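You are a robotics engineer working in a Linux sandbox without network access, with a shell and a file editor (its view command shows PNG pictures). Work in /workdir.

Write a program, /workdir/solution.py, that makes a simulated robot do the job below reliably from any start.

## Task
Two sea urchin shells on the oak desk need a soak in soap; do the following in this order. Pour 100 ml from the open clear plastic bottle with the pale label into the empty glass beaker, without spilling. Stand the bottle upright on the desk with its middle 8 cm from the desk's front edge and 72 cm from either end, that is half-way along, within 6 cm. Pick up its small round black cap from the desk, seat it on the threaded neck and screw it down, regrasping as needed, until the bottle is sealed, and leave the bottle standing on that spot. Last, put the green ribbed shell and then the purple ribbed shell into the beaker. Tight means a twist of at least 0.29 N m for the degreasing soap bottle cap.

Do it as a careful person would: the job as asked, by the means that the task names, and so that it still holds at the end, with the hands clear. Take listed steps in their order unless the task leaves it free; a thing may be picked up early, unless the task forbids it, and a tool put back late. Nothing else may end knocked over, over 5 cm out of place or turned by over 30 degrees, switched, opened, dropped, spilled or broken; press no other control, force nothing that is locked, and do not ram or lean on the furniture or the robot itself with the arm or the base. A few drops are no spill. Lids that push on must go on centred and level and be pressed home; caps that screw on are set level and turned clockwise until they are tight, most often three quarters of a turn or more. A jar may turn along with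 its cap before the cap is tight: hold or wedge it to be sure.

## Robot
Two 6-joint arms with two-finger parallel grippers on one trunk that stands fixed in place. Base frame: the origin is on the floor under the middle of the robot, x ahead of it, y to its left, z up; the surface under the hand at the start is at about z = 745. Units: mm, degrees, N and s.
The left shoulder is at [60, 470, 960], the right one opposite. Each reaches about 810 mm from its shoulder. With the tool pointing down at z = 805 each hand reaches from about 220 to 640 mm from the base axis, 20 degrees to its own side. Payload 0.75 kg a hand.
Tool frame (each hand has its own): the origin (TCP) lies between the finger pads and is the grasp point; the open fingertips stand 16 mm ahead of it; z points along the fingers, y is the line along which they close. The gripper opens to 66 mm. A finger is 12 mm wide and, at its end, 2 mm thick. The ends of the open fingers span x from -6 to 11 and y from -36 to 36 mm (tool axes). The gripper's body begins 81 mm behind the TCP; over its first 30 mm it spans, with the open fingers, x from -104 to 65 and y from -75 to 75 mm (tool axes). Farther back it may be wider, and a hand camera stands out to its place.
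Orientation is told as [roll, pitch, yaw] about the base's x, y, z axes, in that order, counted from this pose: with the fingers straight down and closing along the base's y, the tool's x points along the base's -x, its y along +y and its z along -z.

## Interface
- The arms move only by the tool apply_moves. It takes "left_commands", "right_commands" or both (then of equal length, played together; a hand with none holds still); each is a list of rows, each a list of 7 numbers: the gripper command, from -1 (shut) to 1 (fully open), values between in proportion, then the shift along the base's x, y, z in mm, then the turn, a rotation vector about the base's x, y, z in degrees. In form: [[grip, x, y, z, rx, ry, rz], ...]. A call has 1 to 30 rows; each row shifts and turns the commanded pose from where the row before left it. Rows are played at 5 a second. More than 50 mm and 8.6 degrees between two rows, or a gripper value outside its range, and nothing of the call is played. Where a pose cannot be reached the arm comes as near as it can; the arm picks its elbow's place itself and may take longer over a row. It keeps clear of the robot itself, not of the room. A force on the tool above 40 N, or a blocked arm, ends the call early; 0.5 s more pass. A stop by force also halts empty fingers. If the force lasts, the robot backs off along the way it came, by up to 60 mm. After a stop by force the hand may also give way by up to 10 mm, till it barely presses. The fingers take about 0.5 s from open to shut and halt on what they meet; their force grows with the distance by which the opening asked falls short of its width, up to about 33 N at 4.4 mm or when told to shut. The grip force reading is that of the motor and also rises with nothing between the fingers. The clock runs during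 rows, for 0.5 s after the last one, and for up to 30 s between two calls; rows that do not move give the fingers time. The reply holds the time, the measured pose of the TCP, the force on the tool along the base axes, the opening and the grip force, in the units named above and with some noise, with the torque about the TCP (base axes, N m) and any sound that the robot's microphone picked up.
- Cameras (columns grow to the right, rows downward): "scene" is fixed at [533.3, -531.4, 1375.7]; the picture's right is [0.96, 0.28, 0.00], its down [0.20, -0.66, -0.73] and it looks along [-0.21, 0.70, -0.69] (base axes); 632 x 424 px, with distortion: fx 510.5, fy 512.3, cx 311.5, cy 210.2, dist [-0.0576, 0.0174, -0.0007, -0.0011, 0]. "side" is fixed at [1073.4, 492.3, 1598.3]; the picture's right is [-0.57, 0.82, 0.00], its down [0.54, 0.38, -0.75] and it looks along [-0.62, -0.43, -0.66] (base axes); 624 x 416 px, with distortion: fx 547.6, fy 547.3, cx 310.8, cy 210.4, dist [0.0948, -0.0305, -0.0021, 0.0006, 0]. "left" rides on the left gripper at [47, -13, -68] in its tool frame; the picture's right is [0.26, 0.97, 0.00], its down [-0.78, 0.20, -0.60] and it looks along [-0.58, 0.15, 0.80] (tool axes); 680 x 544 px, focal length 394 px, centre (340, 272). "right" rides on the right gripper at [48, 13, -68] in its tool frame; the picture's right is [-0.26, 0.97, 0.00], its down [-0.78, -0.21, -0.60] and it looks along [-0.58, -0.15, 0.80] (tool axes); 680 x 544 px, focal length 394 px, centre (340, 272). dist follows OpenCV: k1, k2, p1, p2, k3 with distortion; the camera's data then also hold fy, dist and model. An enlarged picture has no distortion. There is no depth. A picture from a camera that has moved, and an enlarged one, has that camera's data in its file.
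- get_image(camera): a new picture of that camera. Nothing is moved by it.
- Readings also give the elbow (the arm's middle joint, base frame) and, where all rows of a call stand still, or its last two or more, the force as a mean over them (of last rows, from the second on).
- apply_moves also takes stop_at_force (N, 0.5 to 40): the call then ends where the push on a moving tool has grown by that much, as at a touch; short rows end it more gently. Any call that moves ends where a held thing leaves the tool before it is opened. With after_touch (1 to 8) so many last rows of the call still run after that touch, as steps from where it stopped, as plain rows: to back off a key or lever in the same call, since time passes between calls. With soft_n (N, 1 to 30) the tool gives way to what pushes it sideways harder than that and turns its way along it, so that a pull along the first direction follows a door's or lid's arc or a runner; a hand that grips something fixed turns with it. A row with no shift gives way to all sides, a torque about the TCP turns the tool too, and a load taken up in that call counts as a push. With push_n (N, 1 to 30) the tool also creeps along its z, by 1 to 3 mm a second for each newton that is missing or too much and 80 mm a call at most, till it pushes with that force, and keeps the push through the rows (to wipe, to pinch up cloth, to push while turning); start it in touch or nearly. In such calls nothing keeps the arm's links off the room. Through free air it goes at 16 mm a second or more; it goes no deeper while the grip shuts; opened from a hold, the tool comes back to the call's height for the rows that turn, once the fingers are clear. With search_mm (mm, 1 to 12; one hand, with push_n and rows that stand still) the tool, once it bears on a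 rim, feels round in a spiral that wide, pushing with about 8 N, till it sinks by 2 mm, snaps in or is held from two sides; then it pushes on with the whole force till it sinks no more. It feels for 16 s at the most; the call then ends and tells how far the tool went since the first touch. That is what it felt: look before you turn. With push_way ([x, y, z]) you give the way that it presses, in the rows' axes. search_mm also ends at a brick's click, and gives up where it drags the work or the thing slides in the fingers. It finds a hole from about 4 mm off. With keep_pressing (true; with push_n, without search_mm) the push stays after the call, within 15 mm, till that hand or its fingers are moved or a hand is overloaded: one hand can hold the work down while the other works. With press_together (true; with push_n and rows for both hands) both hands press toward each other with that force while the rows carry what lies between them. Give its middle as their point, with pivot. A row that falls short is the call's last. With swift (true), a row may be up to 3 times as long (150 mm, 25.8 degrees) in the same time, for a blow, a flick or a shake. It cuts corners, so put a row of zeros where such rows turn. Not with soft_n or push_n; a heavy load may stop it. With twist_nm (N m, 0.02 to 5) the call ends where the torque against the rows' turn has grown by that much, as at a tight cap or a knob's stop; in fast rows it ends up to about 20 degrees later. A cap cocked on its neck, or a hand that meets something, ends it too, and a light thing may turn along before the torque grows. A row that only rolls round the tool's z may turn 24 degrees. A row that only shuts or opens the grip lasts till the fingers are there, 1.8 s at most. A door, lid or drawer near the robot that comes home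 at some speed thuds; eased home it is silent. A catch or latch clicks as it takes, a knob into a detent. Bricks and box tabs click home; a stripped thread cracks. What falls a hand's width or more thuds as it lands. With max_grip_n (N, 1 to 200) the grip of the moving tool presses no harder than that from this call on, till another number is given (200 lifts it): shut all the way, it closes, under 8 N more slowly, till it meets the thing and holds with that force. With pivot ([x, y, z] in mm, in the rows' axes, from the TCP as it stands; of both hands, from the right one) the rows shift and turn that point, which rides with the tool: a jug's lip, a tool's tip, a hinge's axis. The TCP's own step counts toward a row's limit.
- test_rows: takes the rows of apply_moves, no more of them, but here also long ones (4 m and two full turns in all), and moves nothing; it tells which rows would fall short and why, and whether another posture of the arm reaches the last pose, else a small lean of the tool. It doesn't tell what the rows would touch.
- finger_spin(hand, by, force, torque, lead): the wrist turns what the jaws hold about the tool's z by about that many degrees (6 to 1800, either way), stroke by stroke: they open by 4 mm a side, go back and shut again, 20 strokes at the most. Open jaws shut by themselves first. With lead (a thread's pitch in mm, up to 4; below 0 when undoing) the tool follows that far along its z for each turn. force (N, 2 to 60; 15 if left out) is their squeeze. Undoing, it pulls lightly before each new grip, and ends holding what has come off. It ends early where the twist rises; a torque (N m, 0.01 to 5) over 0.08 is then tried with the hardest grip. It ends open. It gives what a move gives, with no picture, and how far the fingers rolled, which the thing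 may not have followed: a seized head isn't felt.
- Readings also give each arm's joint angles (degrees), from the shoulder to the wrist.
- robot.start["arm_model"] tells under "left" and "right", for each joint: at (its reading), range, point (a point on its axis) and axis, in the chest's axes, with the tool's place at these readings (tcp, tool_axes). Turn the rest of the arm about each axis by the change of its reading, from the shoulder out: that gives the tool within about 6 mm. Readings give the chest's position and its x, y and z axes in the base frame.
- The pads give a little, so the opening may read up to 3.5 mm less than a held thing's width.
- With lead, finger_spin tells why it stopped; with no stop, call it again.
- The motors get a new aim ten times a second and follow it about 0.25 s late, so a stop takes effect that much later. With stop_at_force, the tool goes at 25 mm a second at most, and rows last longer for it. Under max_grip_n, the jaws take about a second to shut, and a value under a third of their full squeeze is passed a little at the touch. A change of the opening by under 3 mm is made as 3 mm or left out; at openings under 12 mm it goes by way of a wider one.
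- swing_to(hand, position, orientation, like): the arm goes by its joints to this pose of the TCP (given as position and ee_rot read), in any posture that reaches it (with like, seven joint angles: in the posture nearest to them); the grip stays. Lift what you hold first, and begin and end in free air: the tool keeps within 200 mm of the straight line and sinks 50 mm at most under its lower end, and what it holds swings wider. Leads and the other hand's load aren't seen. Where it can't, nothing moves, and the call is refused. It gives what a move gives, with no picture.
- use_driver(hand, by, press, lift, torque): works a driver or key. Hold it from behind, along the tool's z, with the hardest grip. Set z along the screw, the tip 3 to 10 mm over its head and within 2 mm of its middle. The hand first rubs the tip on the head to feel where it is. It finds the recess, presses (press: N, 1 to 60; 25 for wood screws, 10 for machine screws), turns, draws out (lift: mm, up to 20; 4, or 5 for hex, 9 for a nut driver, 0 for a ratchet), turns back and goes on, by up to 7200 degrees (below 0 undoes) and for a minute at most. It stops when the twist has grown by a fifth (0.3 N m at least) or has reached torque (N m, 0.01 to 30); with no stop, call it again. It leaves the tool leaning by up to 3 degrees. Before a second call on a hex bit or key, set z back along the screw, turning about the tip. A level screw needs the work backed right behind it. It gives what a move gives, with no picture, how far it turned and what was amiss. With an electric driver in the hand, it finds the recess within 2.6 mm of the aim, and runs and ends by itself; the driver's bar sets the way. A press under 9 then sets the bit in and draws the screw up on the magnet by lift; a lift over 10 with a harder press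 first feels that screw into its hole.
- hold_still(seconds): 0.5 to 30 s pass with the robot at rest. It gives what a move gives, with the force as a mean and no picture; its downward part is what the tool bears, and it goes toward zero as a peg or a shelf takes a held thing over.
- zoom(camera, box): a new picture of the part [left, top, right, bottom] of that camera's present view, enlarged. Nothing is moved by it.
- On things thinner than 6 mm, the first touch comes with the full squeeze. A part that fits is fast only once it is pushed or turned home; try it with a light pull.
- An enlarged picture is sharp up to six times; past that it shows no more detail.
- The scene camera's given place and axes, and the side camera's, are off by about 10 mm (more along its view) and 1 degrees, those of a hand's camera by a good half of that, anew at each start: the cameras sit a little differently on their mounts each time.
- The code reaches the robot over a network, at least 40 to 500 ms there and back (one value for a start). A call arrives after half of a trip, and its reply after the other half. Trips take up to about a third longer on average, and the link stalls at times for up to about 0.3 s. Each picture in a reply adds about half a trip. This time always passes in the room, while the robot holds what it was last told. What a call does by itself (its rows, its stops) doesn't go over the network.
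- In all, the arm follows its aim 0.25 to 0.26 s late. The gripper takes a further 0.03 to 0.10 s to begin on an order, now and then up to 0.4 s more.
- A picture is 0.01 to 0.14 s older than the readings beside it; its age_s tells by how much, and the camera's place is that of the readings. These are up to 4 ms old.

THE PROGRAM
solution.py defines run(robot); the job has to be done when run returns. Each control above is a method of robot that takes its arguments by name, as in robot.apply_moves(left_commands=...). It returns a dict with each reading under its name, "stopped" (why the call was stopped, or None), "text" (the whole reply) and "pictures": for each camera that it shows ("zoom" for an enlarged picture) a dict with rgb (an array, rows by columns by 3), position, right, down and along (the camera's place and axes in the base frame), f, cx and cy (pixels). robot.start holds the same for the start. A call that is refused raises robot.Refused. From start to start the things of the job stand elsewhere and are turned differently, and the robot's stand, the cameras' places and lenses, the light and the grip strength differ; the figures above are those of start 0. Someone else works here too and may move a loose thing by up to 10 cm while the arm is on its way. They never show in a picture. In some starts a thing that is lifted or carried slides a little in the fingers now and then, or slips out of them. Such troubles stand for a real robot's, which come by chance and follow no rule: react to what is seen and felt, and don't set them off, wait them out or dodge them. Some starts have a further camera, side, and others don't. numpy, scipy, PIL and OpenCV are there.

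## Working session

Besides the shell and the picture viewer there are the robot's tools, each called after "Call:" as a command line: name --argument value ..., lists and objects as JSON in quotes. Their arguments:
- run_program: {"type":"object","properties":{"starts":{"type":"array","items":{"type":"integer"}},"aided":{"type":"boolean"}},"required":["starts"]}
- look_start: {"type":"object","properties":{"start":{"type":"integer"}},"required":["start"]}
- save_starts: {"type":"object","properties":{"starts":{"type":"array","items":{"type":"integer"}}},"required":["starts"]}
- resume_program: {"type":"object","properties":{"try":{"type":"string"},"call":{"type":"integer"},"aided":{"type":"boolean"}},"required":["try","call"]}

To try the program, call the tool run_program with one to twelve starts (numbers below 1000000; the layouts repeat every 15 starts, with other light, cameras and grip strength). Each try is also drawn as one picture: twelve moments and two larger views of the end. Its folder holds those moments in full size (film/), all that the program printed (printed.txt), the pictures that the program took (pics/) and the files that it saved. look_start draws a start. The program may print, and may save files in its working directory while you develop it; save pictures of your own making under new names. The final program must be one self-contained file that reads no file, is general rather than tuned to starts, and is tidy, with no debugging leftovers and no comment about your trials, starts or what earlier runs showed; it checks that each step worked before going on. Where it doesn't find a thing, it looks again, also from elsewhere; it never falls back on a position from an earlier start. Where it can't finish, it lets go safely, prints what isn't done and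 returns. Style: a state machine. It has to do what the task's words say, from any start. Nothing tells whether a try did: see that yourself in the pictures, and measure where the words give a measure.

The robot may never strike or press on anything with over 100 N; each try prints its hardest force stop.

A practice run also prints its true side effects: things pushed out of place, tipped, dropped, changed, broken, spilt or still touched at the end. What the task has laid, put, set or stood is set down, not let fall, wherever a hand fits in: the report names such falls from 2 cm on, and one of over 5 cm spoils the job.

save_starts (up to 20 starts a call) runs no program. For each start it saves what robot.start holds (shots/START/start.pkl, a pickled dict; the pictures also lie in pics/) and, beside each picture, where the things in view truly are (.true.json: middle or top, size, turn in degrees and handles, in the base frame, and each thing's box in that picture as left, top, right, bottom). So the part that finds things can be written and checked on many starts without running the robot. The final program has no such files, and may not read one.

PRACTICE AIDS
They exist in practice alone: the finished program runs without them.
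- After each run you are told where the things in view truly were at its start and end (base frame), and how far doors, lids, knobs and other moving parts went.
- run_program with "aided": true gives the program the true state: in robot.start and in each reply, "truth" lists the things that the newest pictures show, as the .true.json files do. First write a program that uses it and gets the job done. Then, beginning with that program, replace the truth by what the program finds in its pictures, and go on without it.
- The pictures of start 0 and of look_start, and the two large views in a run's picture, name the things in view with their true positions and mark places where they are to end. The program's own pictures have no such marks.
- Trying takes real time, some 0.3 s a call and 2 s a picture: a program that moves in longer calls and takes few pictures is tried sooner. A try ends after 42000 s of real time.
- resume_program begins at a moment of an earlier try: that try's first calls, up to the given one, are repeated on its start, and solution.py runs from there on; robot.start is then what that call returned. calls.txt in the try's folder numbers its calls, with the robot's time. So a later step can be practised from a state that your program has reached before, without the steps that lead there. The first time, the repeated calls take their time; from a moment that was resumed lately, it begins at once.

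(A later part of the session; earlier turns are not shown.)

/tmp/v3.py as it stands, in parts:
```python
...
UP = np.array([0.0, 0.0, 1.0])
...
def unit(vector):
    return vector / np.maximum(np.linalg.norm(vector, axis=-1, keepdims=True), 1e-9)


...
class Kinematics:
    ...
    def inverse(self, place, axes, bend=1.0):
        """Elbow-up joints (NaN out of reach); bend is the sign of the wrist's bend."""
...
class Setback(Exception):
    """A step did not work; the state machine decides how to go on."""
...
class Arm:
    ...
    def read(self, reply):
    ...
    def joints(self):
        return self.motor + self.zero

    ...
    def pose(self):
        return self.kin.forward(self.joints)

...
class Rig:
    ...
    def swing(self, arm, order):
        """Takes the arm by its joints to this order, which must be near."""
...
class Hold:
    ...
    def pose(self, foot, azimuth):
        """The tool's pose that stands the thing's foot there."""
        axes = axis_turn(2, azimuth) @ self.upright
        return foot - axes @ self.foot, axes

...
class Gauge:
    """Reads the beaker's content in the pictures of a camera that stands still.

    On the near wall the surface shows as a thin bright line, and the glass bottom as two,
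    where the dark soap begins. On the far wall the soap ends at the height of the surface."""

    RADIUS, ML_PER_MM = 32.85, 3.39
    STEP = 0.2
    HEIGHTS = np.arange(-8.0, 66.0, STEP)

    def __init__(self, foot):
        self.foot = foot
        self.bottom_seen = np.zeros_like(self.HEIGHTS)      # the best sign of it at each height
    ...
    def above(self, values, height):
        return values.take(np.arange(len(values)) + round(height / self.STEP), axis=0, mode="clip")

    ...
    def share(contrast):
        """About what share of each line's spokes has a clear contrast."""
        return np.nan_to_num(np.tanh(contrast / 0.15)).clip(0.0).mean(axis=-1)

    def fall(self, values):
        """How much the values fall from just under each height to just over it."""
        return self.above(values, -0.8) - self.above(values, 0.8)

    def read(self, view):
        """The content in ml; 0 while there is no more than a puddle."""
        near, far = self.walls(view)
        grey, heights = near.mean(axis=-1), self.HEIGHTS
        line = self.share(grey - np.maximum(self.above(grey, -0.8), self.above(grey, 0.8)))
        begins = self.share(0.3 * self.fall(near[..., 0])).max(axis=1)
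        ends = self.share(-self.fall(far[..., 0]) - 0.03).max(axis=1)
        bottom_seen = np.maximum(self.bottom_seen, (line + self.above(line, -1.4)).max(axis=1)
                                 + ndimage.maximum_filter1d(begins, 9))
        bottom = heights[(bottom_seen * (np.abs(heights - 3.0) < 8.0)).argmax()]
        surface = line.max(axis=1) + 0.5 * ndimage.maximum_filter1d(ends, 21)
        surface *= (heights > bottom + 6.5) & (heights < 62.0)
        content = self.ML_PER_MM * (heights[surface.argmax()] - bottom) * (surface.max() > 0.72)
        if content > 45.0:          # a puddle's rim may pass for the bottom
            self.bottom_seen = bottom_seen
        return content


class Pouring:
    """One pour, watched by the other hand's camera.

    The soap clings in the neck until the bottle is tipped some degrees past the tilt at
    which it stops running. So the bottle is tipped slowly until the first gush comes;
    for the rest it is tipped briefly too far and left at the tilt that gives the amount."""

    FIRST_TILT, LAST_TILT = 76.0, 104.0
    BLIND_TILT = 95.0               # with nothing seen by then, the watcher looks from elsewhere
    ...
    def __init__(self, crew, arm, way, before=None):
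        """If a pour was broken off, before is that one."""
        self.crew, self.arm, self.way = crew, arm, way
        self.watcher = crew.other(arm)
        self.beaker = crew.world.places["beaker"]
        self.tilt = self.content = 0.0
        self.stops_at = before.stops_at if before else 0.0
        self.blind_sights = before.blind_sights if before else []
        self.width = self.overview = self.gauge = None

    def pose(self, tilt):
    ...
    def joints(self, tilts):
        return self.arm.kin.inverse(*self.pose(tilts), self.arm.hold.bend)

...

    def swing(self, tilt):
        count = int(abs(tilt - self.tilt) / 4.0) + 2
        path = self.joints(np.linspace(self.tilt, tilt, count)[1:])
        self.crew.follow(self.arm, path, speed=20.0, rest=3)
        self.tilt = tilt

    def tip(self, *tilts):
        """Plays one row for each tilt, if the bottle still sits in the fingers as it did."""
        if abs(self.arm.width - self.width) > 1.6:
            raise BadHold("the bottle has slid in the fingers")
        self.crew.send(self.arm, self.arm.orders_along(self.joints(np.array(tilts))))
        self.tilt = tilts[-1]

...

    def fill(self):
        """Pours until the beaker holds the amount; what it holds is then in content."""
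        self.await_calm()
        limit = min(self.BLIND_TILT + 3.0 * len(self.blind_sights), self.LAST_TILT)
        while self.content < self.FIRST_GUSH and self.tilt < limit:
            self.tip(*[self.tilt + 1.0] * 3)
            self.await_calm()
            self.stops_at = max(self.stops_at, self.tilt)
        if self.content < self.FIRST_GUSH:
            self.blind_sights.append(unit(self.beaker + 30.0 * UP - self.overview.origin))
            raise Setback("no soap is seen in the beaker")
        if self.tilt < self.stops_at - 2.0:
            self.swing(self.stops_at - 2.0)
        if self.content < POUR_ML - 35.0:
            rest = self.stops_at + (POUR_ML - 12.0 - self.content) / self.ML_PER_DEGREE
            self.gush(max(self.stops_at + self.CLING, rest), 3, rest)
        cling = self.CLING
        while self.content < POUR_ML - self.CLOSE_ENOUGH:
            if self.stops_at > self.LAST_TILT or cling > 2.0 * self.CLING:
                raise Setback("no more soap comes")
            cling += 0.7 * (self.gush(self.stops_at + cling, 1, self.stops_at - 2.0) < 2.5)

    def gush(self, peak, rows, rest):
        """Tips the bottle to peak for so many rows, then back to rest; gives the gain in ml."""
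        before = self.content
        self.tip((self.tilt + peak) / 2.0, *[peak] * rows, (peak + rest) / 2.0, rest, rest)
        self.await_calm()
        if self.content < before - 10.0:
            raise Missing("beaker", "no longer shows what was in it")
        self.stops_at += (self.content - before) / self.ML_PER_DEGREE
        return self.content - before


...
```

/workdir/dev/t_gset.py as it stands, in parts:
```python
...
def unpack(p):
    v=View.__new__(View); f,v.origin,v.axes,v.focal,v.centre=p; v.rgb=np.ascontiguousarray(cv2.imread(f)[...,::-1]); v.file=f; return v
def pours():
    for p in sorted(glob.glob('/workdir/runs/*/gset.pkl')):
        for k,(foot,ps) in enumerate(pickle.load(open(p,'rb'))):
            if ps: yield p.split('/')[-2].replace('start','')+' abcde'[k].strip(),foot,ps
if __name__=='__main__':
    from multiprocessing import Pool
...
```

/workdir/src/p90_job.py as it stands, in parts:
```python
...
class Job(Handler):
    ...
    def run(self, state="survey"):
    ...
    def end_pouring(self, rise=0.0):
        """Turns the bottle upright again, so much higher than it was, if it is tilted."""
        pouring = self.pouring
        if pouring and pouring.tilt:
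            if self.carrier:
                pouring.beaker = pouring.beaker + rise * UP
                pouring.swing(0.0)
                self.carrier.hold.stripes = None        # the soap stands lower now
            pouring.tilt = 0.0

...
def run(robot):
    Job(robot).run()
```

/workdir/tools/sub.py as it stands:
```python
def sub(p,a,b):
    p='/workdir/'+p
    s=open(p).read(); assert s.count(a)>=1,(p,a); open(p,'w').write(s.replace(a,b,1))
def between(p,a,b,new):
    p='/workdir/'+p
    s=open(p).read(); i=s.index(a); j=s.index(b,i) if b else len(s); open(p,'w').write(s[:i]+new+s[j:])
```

```bash
cd /workdir && cat > /tmp/e.py <<'E'
from sub import sub
sub('src/p80_pour.py','''    On the near wall the surface shows as a thin bright line, and the glass bottom as two,
    where the dark soap begins. On the far wall the soap ends at the height of the surface."""''','''    On the near wall the glass bottom shows as two thin bright lines, where the dark soap
    begins. The surface shows as one, or as a step if it mirrors something bright. On the
    far wall the soap's dark or its blue ends at the height of the surface."""''')
sub('src/p80_pour.py','''        line = self.share(grey - np.maximum(self.above(grey, -0.8), self.above(grey, 0.8)))
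        begins = self.share(0.3 * self.fall(near[..., 0])).max(axis=1)
        ends = self.share(-self.fall(far[..., 0]) - 0.03).max(axis=1)
''','''        ridge = grey - np.maximum(self.above(grey, -0.8), self.above(grey, 0.8))
        step = np.minimum(grey, self.above(grey, 1.6)) - self.above(grey, -0.8)
        line, edge = self.share(ridge), self.share(np.maximum(ridge, 0.5 * step))
        begins = self.share(0.3 * self.fall(near[..., 0])).max(axis=1)
        red, _, blue = np.moveaxis(self.fall(far), -1, 0)
        ends = self.share(np.maximum(-red - 0.03, 0.5 * (blue - red) - 0.05)).max(axis=1)
''')
sub('src/p80_pour.py','''        surface = line.max(axis=1) + 0.5 * ndimage''','''        surface = (0.7 * line + 0.3 * edge).max(axis=1) + 0.5 * ndimage''')
sub('src/p80_pour.py','surface.max() > 0.72','surface.max() > 0.81')
sub('src/p80_pour.py','''        self.blind_sights = before.blind_sights if before else []
''','''        self.blind_sights = before.blind_sights if before else []
        self.soap_seen = before.soap_seen if before else False
''')
sub('src/p80_pour.py','''    def swing(self, tilt):
        count = int(abs(tilt - self.tilt) / 4.0) + 2
        path = self.joints(np.linspace(self.tilt, tilt, count)[1:])
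''','''    def swing(self, tilt, rise=0.0):
        """Turns the bottle to this tilt; once under way, it also rises by so much."""
        tilts = np.linspace(self.tilt, tilt, int(abs(tilt - self.tilt) / 4.0) + 2)[1:]
        places, axes = self.pose(tilts)
        places += np.outer(np.interp(np.abs(tilts - self.tilt), (4.0, 20.0), (0.0, rise)), UP)
        path = self.arm.kin.inverse(places, axes, self.arm.hold.bend)
''')
sub('src/p80_pour.py','''        while self.content < self.FIRST_GUSH and self.tilt < limit:
''','''        while self.content < self.FIRST_GUSH and self.tilt < limit and not self.soap_seen:
''')
sub('src/p80_pour.py','''            self.blind_sights.append(unit(self.beaker + 30.0 * UP - self.overview.origin))
            raise Setback("no soap is seen in the beaker")
''','''            self.shun_sight()
            raise Setback("no soap is seen in the beaker")
''')
sub('src/p80_pour.py','''        before = self.content
        self.tip(''','''        before = self.content
        self.soap_seen |= before > 35.0
        self.tip(''')
sub('src/p80_pour.py','''        if self.content < before - 10.0:
''','''        if self.content < before - 10.0:
            self.shun_sight()
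''')
sub('src/p80_pour.py','''    def fill(self):
''','''    def shun_sight(self):
        """Notes that the watcher cannot read the level from where it is."""
        self.blind_sights.append(unit(self.beaker + 30.0 * UP - self.overview.origin))

    def fill(self):
''')
sub('src/p90_job.py','''                pouring.beaker = pouring.beaker + rise * UP
                pouring.swing(0.0)
''','''                pouring.swing(0.0, rise)
''')
E
PYTHONPATH=tools python /tmp/e.py; cd dev; cat > t_g9.py <<'E'
from t_gset import *
import inspect,textwrap
src=open('/workdir/src/p80_pour.py').read(); i=src.index('    def read(self, view)'); j=src.index('class Pouring')
exec(textwrap.dedent(src[i:j]).replace('return content','return content,surface.max()')); Gauge.read=read
def job(a):
    name,foot,ps=a; g=Gauge(foot); return name,np.array([g.read(unpack(p)) for p in ps])
if __name__=='__main__':
    from multiprocessing import Pool
    with Pool(2) as p: N=dict(p.map(job,list(pours()),1))
    sys.path.insert(0,'/tmp'); import gs
    E,C=[],[]
    for n,o in N.items():
        b=gs.run(gs.R[n],'line','endse')[:,0]; k=np.argmax(b>20)
        if k>2: E.append(o[:k-2,1].max())
        calm=(abs(np.diff(b,prepend=0))<2)&(b>26); C.append(o[calm,1].min())
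        d=np.flatnonzero(abs(b-o[:,0])>2.5)
        if len(d): print(n,b[d].round(),o[d,0].round(),calm[d])
    print(np.sort(E)[::-1][:6],np.sort(C)[:6],N['036_111'][-7:,0],N['036_111a'][[0,-1],0])
E
OMP_NUM_THREADS=1 python t_g9.py; cd ..; grep -n -B1 swing_to runs/036_start97/calls.txt | awk -F'[-:]' '$1>270 && $1<420' | head -20; cp solution.py /tmp/v3.py; printf "def run(robot):\n    print(robot.start['text'])\n" > solution.py
```

```text
024_63 [23.] [0.] [False]
030_72 [23.] [0.] [False]
032_83 [25.] [0.] [False]
035_86 [22.] [0.] [False]
036_101 [28.] [0.] [False]
[0.74 0.71 0.69 0.69 0.68 0.67] [0.9  0.94 0.94 0.95 0.97 0.97] [50.85 54.24 54.24 84.07 92.89 90.17 90.17] [ 94.24 100.34]
341-341 604.6 s apply_moves
342:342 605.3 s swing_to
360-360 638.0 s apply_moves
361:361 638.7 s swing_to
388-388 692.5 s apply_moves
389:389 693.4 s swing_to
390:390 694.4 s swing_to
```

Call:
resume_program --try "036_start97" --call 341

```text
start 97: the program ran to its end; ended at 605 s after 0 calls; force stops 0; side effects: soap bottle is still touched; picture: runs/037_start97/film.png
truly, at the start (base frame, mm): degreasing soap bottle middle [393.0, 246.0, 824.0], turned 46.0 degrees; lab beaker middle [525.0, 279.0, 792.0], turned -102.0 degrees; desk top top [640.0, 210.0, 745.0], turned -90.0 degrees; sea urchin shell middle [475.0, 21.0, 757.0], turned 90.0 degrees; sea urchin shell middle [554.0, 42.0, 757.0], turned -134.0 degrees; mouse mat middle [630.0, -250.0, 746.0], turned -94.0 degrees; degreasing soap bottle cap middle [380.0, 320.0, 753.0], turned -90.0 degrees
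truly, at the end (base frame, mm): degreasing soap bottle middle [378.0, 195.0, 824.0], turned 40.0 degrees; lab beaker middle [525.0, 279.0, 792.0], turned -102.0 degrees; desk top top [640.0, 210.0, 745.0], turned -90.0 degrees; sea urchin shell middle [475.0, 21.0, 757.0], turned 90.0 degrees; sea urchin shell middle [554.0, 42.0, 757.0], turned -134.0 degrees; degreasing soap bottle cap middle [378.0, 195.0, 899.0], turned -35.0 degrees; keyboard middle [675.0, 155.0, 753.0], turned -89.0 degrees; folded invoice middle [435.0, 505.0, 745.0], its own corners [[321.0, 534.0, 745.0], [490.0, 401.0, 745.0], [549.0, 476.0, 745.0], [380.0, 609.0, 745.0]], 100% lying open; leaflet middle [510.0, 585.0, 745.0], its own corners [[406.0, 617.0, 745.0], [559.0, 488.0, 745.0], [614.0, 553.0, 745.0], [461.0, 682.0, 745.0]], 100% lying open
truly, parts that move: earbud case lid turns from 0 (shut) to 110 (open) degrees: -0 at the start, -0 to -0 on the way, -0 at the end; laptop lid turns from 0 (shut) to 125 (open) degrees: 97 at the start, 97 to 97 on the way, 97 at the end; laptop power button slides from 0 (shut) to 3 (open) mm: -0 at the start, -0 to -0 on the way, -0 at the end; desk lamp shade turns from -10 (shut) to 45 (open) degrees: -0 at the start, -0 to -0 on the way, -0 at the end; desk lamp upper arm turns from -30 (shut) to 40 (open) degrees: -0 at the start, -0 to -0 on the way, -0 at the end; desk lamp lower arm turns from -30 (shut) to 20 (open) degrees: -0 at the start, -0 to -0 on the way, -0 at the end; desk lamp switch turns from 0 (shut) to 50 (open) degrees: -0 at the start, -0 to -0 on the way, -0 at the end
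t: 604.6
left_position: [376.5, 196.9, 906.9]
left_ee_rot: [-0.9, -6.9, -65.0]
left_force: [-3.6, 2.7, -2.3]
left_mean force: [-4.07, 2.28, -1.56]
left_moment: [-0.07, -0.31, -0.02]
left_width: 52.1
left_gripper_force: 0.1
left_joint angles: [39.0, 13.6, 0.0, 102.5, 4.4, 58.1, -28.3]
left_elbow: [160.1, 389.0, 1237.2]
left hand out of reach, approached as far as the arm can: row 1 (row 1: the arm can't take that pose from this posture; short by 0.0 mm and 3.0 degrees)
right_position: [360.5, 204.2, 821.4]
right_ee_rot: [-19.5, -80.3, 96.2]
right_force: [-6.3, -14.2, 7.7]
right_mean force: [-6.2, -14.1, 7.19]
right_moment: [0.14, 0.05, 0.0]
right_width: 54.6
right_gripper_force: 29.0
right_joint angles: [62.2, 66.6, 0.0, 58.2, -30.4, -28.8, 21.6]
right_elbow: [199.0, -206.0, 1024.0]
left joints allow a turn about the tool's z of: [140.0, -200.0]
chest position: [-0.0, 0.1, 959.8]
chest axes: [[1.0, 0.0, 0.0], [0.0, 1.0, 0.0], [0.0, 0.0, 1.0]]
```

```bash
cd /workdir && cp /tmp/v3.py solution.py; sed -n 318,372p runs/036_start97/calls.txt | awk '{printf "%s:%s:%s ",$1,$2,substr($4,1,3)}'
```

```text
318:567.1:app 319:568.3:app 320:569.5:app 321:570.6:app 322:571.8:app 323:573.0:app 324:574.1:app 325:575.7:app 326:579.9:app 327:581.2:app 328:583.4:app 329:584.5:app 330:585.7:app 331:587.1:app 332:588.3:app 333:589.4:app 334:590.6:app 335:593.0:app 336:597.2:app 337:598.5:app 338:600.8:app 339:602.0:app 340:602.8:app 341:604.6:app 342:605.3:swi 343:606.9:app 344:609.2:app 345:611.0:app 346:612.4:app 347:616.0:app 348:617.5:app 349:621.3:app 350:623.9:app 351:625.2:app 352:626.6:app 353:628.0:app 354:629.3:app 355:630.7:app 356:632.1:app 357:634.2:app 358:635.4:app 359:636.1:app 360:638.0:app 361:638.7:swi 362:640.3:app 363:642.6:app 364:644.4:app 365:645.8:app 366:649.3:app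 367:650.9:app 368:654.7:app 369:656.0:app 370:657.4:app 371:660.0:app 372:661.3:app 
```

```bash
cd /workdir; ls; ls src; wc -l src/*; cat src/p40_rig.py
```

```text
dev
pics
runs
shots
solution.py
src
start0
tools
view
p00_head.py
p10_geom.py
p20_arm.py
p30_calib.py
p40_rig.py
p50_sight.py
p60_world.py
p70_crew.py
p75_hold.py
p78_handle.py
p80_pour.py
p85_cap.py
p88_shell.py
p90_job.py
    25 src/p00_head.py
   163 src/p10_geom.py
   176 src/p20_arm.py
   135 src/p30_calib.py
   130 src/p40_rig.py
   269 src/p50_sight.py
   205 src/p60_world.py
   208 src/p70_crew.py
   139 src/p75_hold.py
   171 src/p78_handle.py
   266 src/p80_pour.py
   227 src/p85_cap.py
    83 src/p88_shell.py
   298 src/p90_job.py
  2495 total

# ---------------------------------------------------------------------------
# Moving and looking
# ---------------------------------------------------------------------------

LEAST_BEND = 9.0            # of the wrist, for rows to steer it
BENT_ELBOW = 65.0           # with a straighter arm, friction reads as a large force


class Rig:
    """The robot's controls in terms of true joint angles and true camera poses."""

    def __init__(self, robot):
        self.robot = robot
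        self.arms = [Arm(name, robot.start) for name in ("left", "right")]
        self.reply = robot.start

    def other(self, arm):
        return self.arms[1 - self.arms.index(arm)]

    def call(self, control, **arguments):
        try:
            self.reply = getattr(self.robot, control)(**arguments)
        except self.robot.Refused as refusal:
            raise Setback(f"{control} was refused: {refusal}") from None
        for arm in self.arms:
            arm.read(self.reply)
        return self.reply

    def send(self, arm, orders, rest=0, **options):
        """Plays orders, then rest rows at the last one. The friction of an outstretched arm
        can read as a force that stops it; then it goes on from there, a few times at most."""
        orders, stops = np.vstack([orders, np.tile(orders[-1], (rest, 1))]), 0
        while len(orders):
            part, orders = np.split(arm.playable(orders), [30])
            self.call("apply_moves", **{arm.name + "_commands": arm.rows(part)}, **options)
            arm.order = part[-1]
            short = arm.astray or "out of reach" in self.reply["text"]
            why = self.reply["stopped"] or (short and "it did not follow its orders")
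            if why:
                log("STOP", why[:60], arm.order, arm.motor, [l for l in self.reply["text"].splitlines() if "reach" in l])
                self.anchor(arm)
                stops += 1
                if "left the tool" in why and arm.hold:
                    raise Missing(arm.hold.name, "has slipped out of the fingers")
                if "force" not in why or arm.joints[2] > BENT_ELBOW or stops > 5:
                    raise Setback(f"the {arm.name} arm was stopped: {why}")
                orders = np.vstack([part[joint_distance(part, arm.order).argmin():], orders])

    def feel_down(self, arm):
        """Presses down lightly and feels round until what the hand holds sinks."""
        self.call("apply_moves", **{arm.name + "_commands": arm.rows([arm.order] * 4)},
                  push_n=10.0, search_mm=6.0, push_way=[0, 0, -1])
        log(self.reply["stopped"], self.reply["text"].splitlines()[-1])
        self.anchor(arm)

    def anchor(self, arm):
        """Gives the arm a known order where it is, after the robot has changed its order."""
        arm.resync()
        with contextlib.suppress(Setback):
            self.swing(arm, arm.order)

    def swing(self, arm, order):
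        """Takes the arm by its joints to this order, which must be near."""
        place, axes = arm.kin.forward(order)
        orientation = Rotation.from_matrix(axes @ TOOL_DOWN.T).as_euler("xyz", degrees=True)
        self.call("swing_to", hand=arm.name, position=place.tolist(),
                  orientation=orientation.tolist(), like=arm.kin.to_reading(order))
        arm.order = order
        if self.reply["stopped"]:
            arm.resync()
            raise Setback(f"the {arm.name} arm was stopped: {self.reply['stopped']}")

    def follow(self, arm, path, speed=30.0, rest=1):
        """Moves through the joint angles of path, at up to speed mm a row. Rows cannot
        steer a wrist that is nearly straight, so there the arm goes by short swings."""
        path = np.vstack([arm.joints, path])
        fine = np.vstack([np.linspace(a, b, 8, endpoint=False) for a, b in zip(path, path[1:])]
                         + [path[-1:]])
        places, axes = arm.kin.forward(fine)
        travel = np.linalg.norm(np.diff(places, axis=0), axis=1)
        turn = np.maximum(np.abs(np.diff(fine, axis=0)).max(axis=1), to_turned(axes))
        along = np.r_[0.0, np.cumsum(np.maximum(travel, 4.5 * turn) + 1e-6)]
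        count = int(np.ceil(along[-1] / speed + 1.0))
        pace = np.minimum(np.minimum(np.arange(count) + 1, count - np.arange(count)), 2)
        stations = np.cumsum(pace) / pace.sum() * along[-1]
        orders = arm.orders_along(resampled(fine, along, stations))
        straight = np.abs(np.r_[arm.order[4], orders[:, 4]]) < LEAST_BEND - 2.0
        straight = straight[:-1] | straight[1:]
        for part in np.split(np.arange(count), np.flatnonzero(np.diff(straight)) + 1):
            if straight[part[0]]:
                for piece in np.array_split(part, len(part) // 4 + 1):
                    self.swing(arm, orders[piece[-1]])
            else:
                self.send(arm, orders[part], rest if part[-1] == count - 1 else 0)

    def settle(self, arm, joints, within=0.8):
        """Corrects the arm, in free air, until its tool is within so many mm of the aim."""
        place, axes = arm.kin.forward(joints)
        for _ in range(6):
            arm.learn()
            now_place, now_axes = arm.pose
            if (np.linalg.norm(now_place - place) < within
                    and np.linalg.norm(to_rotvec(now_axes @ axes.T)) < 0.6 * within):
                return
            self.send(arm, arm.orders_along([joints]), rest=3)

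    def pause(self, seconds):
        self.call("hold_still", seconds=seconds)

    def set_grip(self, arm, opening, force=200.0):
        """Opens the fingers to so many mm; 0 shuts them on what they meet."""
        arm.grip = float(np.clip(opening / 33.0 - 1.0, -1.0, 1.0))
        self.send(arm, arm.order[None], rest=6 if opening == 0 else 3, max_grip_n=force)

    def look(self, arm):
        return View(self.robot.get_image(camera=arm.name)["pictures"][arm.name], arm)

    def zoom(self, view, points):
        """An enlarged picture of these points, from the hand camera that took view."""
        pixels = view.project(points)
        size = view.rgb.shape[1::-1]
        half = np.maximum(np.ptp(pixels, axis=0) / 2.0 + 4.0, np.array(size) / 12.0)
        middle = (pixels.min(axis=0) + pixels.max(axis=0)) / 2.0
        box = np.clip([middle - half, middle + half], 0, size)
        if np.any(box[1] - box[0] < 30.0):
            return view
        reply = self.robot.zoom(camera=view.arm.name, box=box.astype(int).ravel().tolist())
        return View(reply["pictures"]["zoom"], view.arm)
```

```bash
cd /workdir; cat src/p00_head.py src/p20_arm.py; cat tools/build.py; cat tools/sub.py
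```

```text
"""Pour soap into a beaker, stand and cap the bottle, and put two shells in to soak.

The hand cameras first calibrate the arms (the zero errors of the joints and the
cameras' mounts), so that things can be measured and reached to about a millimetre.
A state machine (class Job) then does the steps in turn and checks each of them.
Units are mm, degrees, N and ml; places are in the robot's base frame.
"""
import collections
import contextlib
import copy
import itertools
from dataclasses import dataclass, replace

import cv2
import numpy as np
from scipy import ndimage
from scipy.sparse.csgraph import dijkstra
from scipy.spatial.distance import cdist
from scipy.spatial.transform import Rotation


POUR_ML = 100.0
DESK_HEIGHT, DESK_LENGTH = 745.0, 1440.0
BOTTLE_HEIGHT, NECK_RADIUS = 158.0, 13.0
SPOT_DEPTH = 80.0           # the bottle is to stand this far from the desk's front edge

# ---------------------------------------------------------------------------
# Arms and cameras
# ---------------------------------------------------------------------------

NO_LOAD = np.zeros((0, 4))
BEST_SIGHT = np.array([18.0, 0.0, 16.0])    # the hand's camera looks past this, tool axes


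class Setback(Exception):
    """A step did not work; the state machine decides how to go on."""


class Missing(Setback):
    """A thing is not where it was thought to be."""

    def __init__(self, name, how="is no longer where it was"):
        super().__init__(f"the {name} {how}")
        self.name = name


class BadHold(Setback):
    """A held thing has slid, or its hold does not serve: it has to be gripped anew."""


class Arm:
    """What is known of one arm: its readings, its calibration and its last order.

    The joints are soft and sticky, so each order leads the wanted angle by the joint's
    sag and friction. What that estimate misses is learnt from the readings."""

    SAG = np.array([0.0, 0.13, 0.075, 0.4, 0.3, 0.0])           # degrees per N m
    STICK = np.array([0.10, 0.45, 0.38, 0.13, 0.18, 0.14])      # degrees
    STICK_PER_LOAD = np.array([0.0, 0.055, 0.0, 0.0, 0.0, 0.0])
    MOST_EXTRA_LEAD = 1.5

    def __init__(self, name, start):
        self.name = name
        self.side = 1.0 if name == "left" else -1.0
        self.kin = Kinematics(start["arm_model"][name], np.array(start["chest position"]))
        self.zero = np.zeros(6)             # true joint angles less the readings
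        self.mount = np.zeros(6)            # the camera's true shift and turn, tool axes
        self.grip = 1.0
        self.hold = None                    # how a held thing sits in the fingers
        self.home = self.kin.inverse(np.array([300.0, self.side * 480.0, 1100.0]), TOOL_DOWN)
        self.way = np.ones(6)               # which way each joint last moved
        self.extra_lead = np.zeros((2, 6))  # learnt, for moving down and up
        self.read(start)
        self.resync()
        place, axes = self.pose
        self.read_camera = (start["pictures"][name]["position"] - place) @ axes

    def read(self, reply):
        self.read_place = np.array(reply[self.name + "_position"], float)
        self.width = reply[self.name + "_width"]
        self.force = np.array(reply.get(self.name + "_mean force", reply[self.name + "_force"]))
        self.moment = np.array(reply[self.name + "_moment"])
        motor = self.kin.from_reading(reply[self.name + "_joint angles"])
        places = self.kin.forward(motor + np.vstack([np.zeros(6), 0.1 * np.eye(6)]))[0]
        slopes = (places[1:] - places[0]).T / 0.1
        self.motor = motor + np.linalg.pinv(slopes) @ (self.read_place - places[0])

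    def resync(self):
        """Takes up the order anew after the robot has changed it by itself."""
        self.order = self.motor - self.SAG * self.kin.weight_torques(self.motor)

    @property
    def joints(self):
        return self.motor + self.zero

    @property
    def pose(self):
        return self.kin.forward(self.joints)

    @property
    def load(self):
        """Balls over what the hand holds, tool axes."""
        return self.hold.load if self.hold else NO_LOAD

    @property
    def camera(self):
        """The camera's place in tool axes."""
        return self.read_camera + self.mount[:3]

    def solve(self, place, axes):
        """Joints for this pose in the arm's present posture."""
        return self.kin.inverse(place, axes, np.sign(self.joints[4]))

    def lead(self, motor, way):
        weight = self.kin.weight_torques(motor)
        stick = self.STICK + self.STICK_PER_LOAD * np.abs(weight)
        return way * stick - self.SAG * weight + np.where(way > 0, *self.extra_lead[::-1])

    def orders_along(self, path):
        """The orders that make the joints follow a path of true angles."""
        orders, last = [], self.motor
        for motor in np.asarray(path) - self.zero:
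            moves = np.abs(motor - last) > 0.03
            self.way = np.where(moves, np.sign(motor - last), self.way)
            last = np.where(moves, motor, last)
            orders.append(motor + self.lead(motor, self.way))
        return np.array(orders)

    def learn(self):
        """Called at rest in free air: keeps what the last lead lacked."""
        missed = self.order - self.motor - self.lead(self.motor, self.way)
        self.extra_lead[(self.way > 0).astype(int), np.arange(6)] += 0.8 * missed
        self.extra_lead = self.extra_lead.clip(-self.MOST_EXTRA_LEAD, self.MOST_EXTRA_LEAD)

    @property
    def astray(self):
        """Whether the tool is far from where its order should have taken it."""
        sagged = self.order + self.SAG * self.kin.weight_torques(self.motor)
        places, axes = self.kin.forward(np.array([sagged, self.motor]))
        return np.linalg.norm(places[1] - places[0]) > 60.0 or to_turned(axes)[0] > 12.0

    def playable(self, orders):
        """These orders, with more put between them where a step is too long for a row."""
        chain = np.vstack([self.order, orders])
        places, axes = self.kin.forward(chain)
        sizes = np.maximum(np.linalg.norm(np.diff(places, axis=0), axis=1) / 46.0,
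                           to_turned(axes) / 8.2)
        return np.vstack([np.linspace(a, b, int(size) + 2)[1:]
                          for a, b, size in zip(chain, chain[1:], sizes)])

    def rows(self, orders):
        """Rows of apply_moves that lead from the last order through these."""
        places, axes = self.kin.forward(np.vstack([self.order, orders]))
        turns = to_rotvec(axes[1:] @ flipped(axes[:-1]))
        grips = np.full((len(orders), 1), self.grip)
        return np.hstack([grips, np.diff(places, axis=0), turns]).tolist()

    def true_camera(self, motor, origin, axes, errors=None):
        """Where the hand's camera truly is, given its place as read (also for stacks)."""
        zero, mount = (self.zero, self.mount) if errors is None else (errors[:6], errors[6:])
        read_place, read_axes = self.kin.forward(motor)
        place, tool = self.kin.forward(motor + zero)
        offset = np.einsum("...ji,...j->...i", read_axes, origin - read_place) + mount[:3]
        return (place + np.einsum("...ij,...j->...i", tool, offset),
                tool @ from_rotvec(mount[3:]) @ flipped(read_axes) @ axes)


class View:
    """One picture with its pinhole camera."""

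    def __init__(self, picture, arm=None):
        self.rgb = np.ascontiguousarray(picture["rgb"])
        self.focal = np.array([picture["f"], picture.get("fy", picture["f"])], float)
        self.centre = np.array([picture["cx"], picture["cy"]]) - 0.5
        if np.any(picture.get("dist", 0.0)):
            matrix = np.vstack([np.column_stack([np.diag(self.focal), self.centre]), UP])
            self.rgb = cv2.undistort(self.rgb, matrix, np.array(picture["dist"], float))
        axes = np.column_stack([picture["right"], picture["down"], picture["along"]])
        self.read_origin = np.array(picture["position"], float)
        self.read_axes = Rotation.from_matrix(axes).as_matrix()
        self.arm = arm
        if arm:
            self.motor, self.width = arm.motor, arm.width
        self.place()

    def place(self):
        """Sets the camera's pose from the arm's present calibration."""
        self.origin, self.axes, self.tones = self.read_origin, self.read_axes, None
        if self.arm:
            self.origin, self.axes = self.arm.true_camera(self.motor, self.origin, self.axes)

    def project(self, points):
        local = (np.asarray(points, float) - self.origin) @ self.axes
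        depth = local[..., 2:]
        return np.where(depth > 1.0, local[..., :2] / np.maximum(depth, 1.0) * self.focal
                        + self.centre, -1e5)

    def local_rays(self, pixels):
        flat = (np.asarray(pixels, float) - self.centre) / self.focal
        return unit(np.concatenate([flat, np.ones_like(flat[..., :1])], axis=-1))

"""src/p*.py -> one file without the development statements"""
import ast,glob,re,sys
src=''.join(open(f).read() for f in sorted(glob.glob('/workdir/src/p*.py')))
tree=ast.parse(src); lines=src.split('\n')
starts=[0]
for l in lines: starts.append(starts[-1]+len(l)+1)
DEV=re.compile(r'^(log\(|[\w.]+\.(keep|ring|report|checkpoint)\(|self\.reads\b|self\.kept\b|trace\b)')
spans=[]
for node in ast.walk(tree):
    if isinstance(node,ast.stmt):
        a,b=starts[node.lineno-1]+node.col_offset,starts[node.end_lineno-1]+node.end_col_offset
        if isinstance(node,ast.FunctionDef) and node.name=='report': spans.append((a,b+1))
        elif isinstance(node,(ast.Expr,ast.Assign)) and DEV.match(src[a:b]): spans.append((a,b))
spans=[s for s in spans if not any(o!=s and o[0]<=s[0] and s[1]<=o[1] for o in spans)]
for a,b in sorted(spans,reverse=True): src=src[:a]+'\0'+src[b:]
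src=re.sub(r'; \0','',src)
src=re.sub(r'\n *\0(?=\n)','',src)
assert '\0' not in src
src=src.replace('bottle, view = crew.measure(','bottle, _ = crew.measure(')
src=re.sub(r'\n{4,}','\n\n\n',src)
src=re.sub(r'([^\n])\n\n(# -{20,}\n# [^\n]*\n# -{20,})',r'\1\n\n\n\2',src)
compile(src,'solution','exec')
out=sys.argv[1] if len(sys.argv)>1 else '/workdir/view/built.py'
open(out,'w').write(src)
for n,l in enumerate(src.split('\n'),1):
    if len(l)>100: print('long',n,len(l),l.strip()[:60])
    if re.search(r'\blog\(|\.keep\(|\.ring\(|\.tr\(|; ',re.sub(r'""".*|#.*|"[^"]*"|np\.log','',l)): print('left?',n,l.strip()[:90])
print(src.count('\n'),'lines')
tree=ast.parse(src); used=set()
for n in ast.walk(tree):
    if isinstance(n,ast.Name) and isinstance(n.ctx,ast.Load): used.add(n.id)
    if isinstance(n,ast.Attribute) and isinstance(n.ctx,ast.Load): used.add(n.attr)
    if isinstance(n,ast.Constant) and isinstance(n.value,str): used.add(n.value)
made=set()
for n in ast.walk(tree):
    if isinstance(n,(ast.FunctionDef,ast.ClassDef)): made.add(n.name)
    if isinstance(n,ast.Name) and isinstance(n.ctx,ast.Store): made.add(n.id)
    if isinstance(n,ast.Attribute) and isinstance(n.ctx,ast.Store): made.add(n.attr)
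    if isinstance(n,ast.alias): made.add((n.asname or n.name).split('.')[0])
print('unused',sorted(made-used))
for f in ast.walk(tree):
    if isinstance(f,ast.FunctionDef):
        st={n.id for n in ast.walk(f) if isinstance(n,ast.Name) and isinstance(n.ctx,ast.Store)}
        ld={n.id for n in ast.walk(f) if isinstance(n,ast.Name) and isinstance(n.ctx,ast.Load)}
        if st-ld-{'_'}: print('unused local',f.name,st-ld-{'_'})
def sub(p,a,b):
    p='/workdir/'+p
    s=open(p).read(); assert s.count(a)>=1,(p,a); open(p,'w').write(s.replace(a,b,1))
def between(p,a,b,new):
    p='/workdir/'+p
    s=open(p).read(); i=s.index(a); j=s.index(b,i) if b else len(s); open(p,'w').write(s[:i]+new+s[j:])
```

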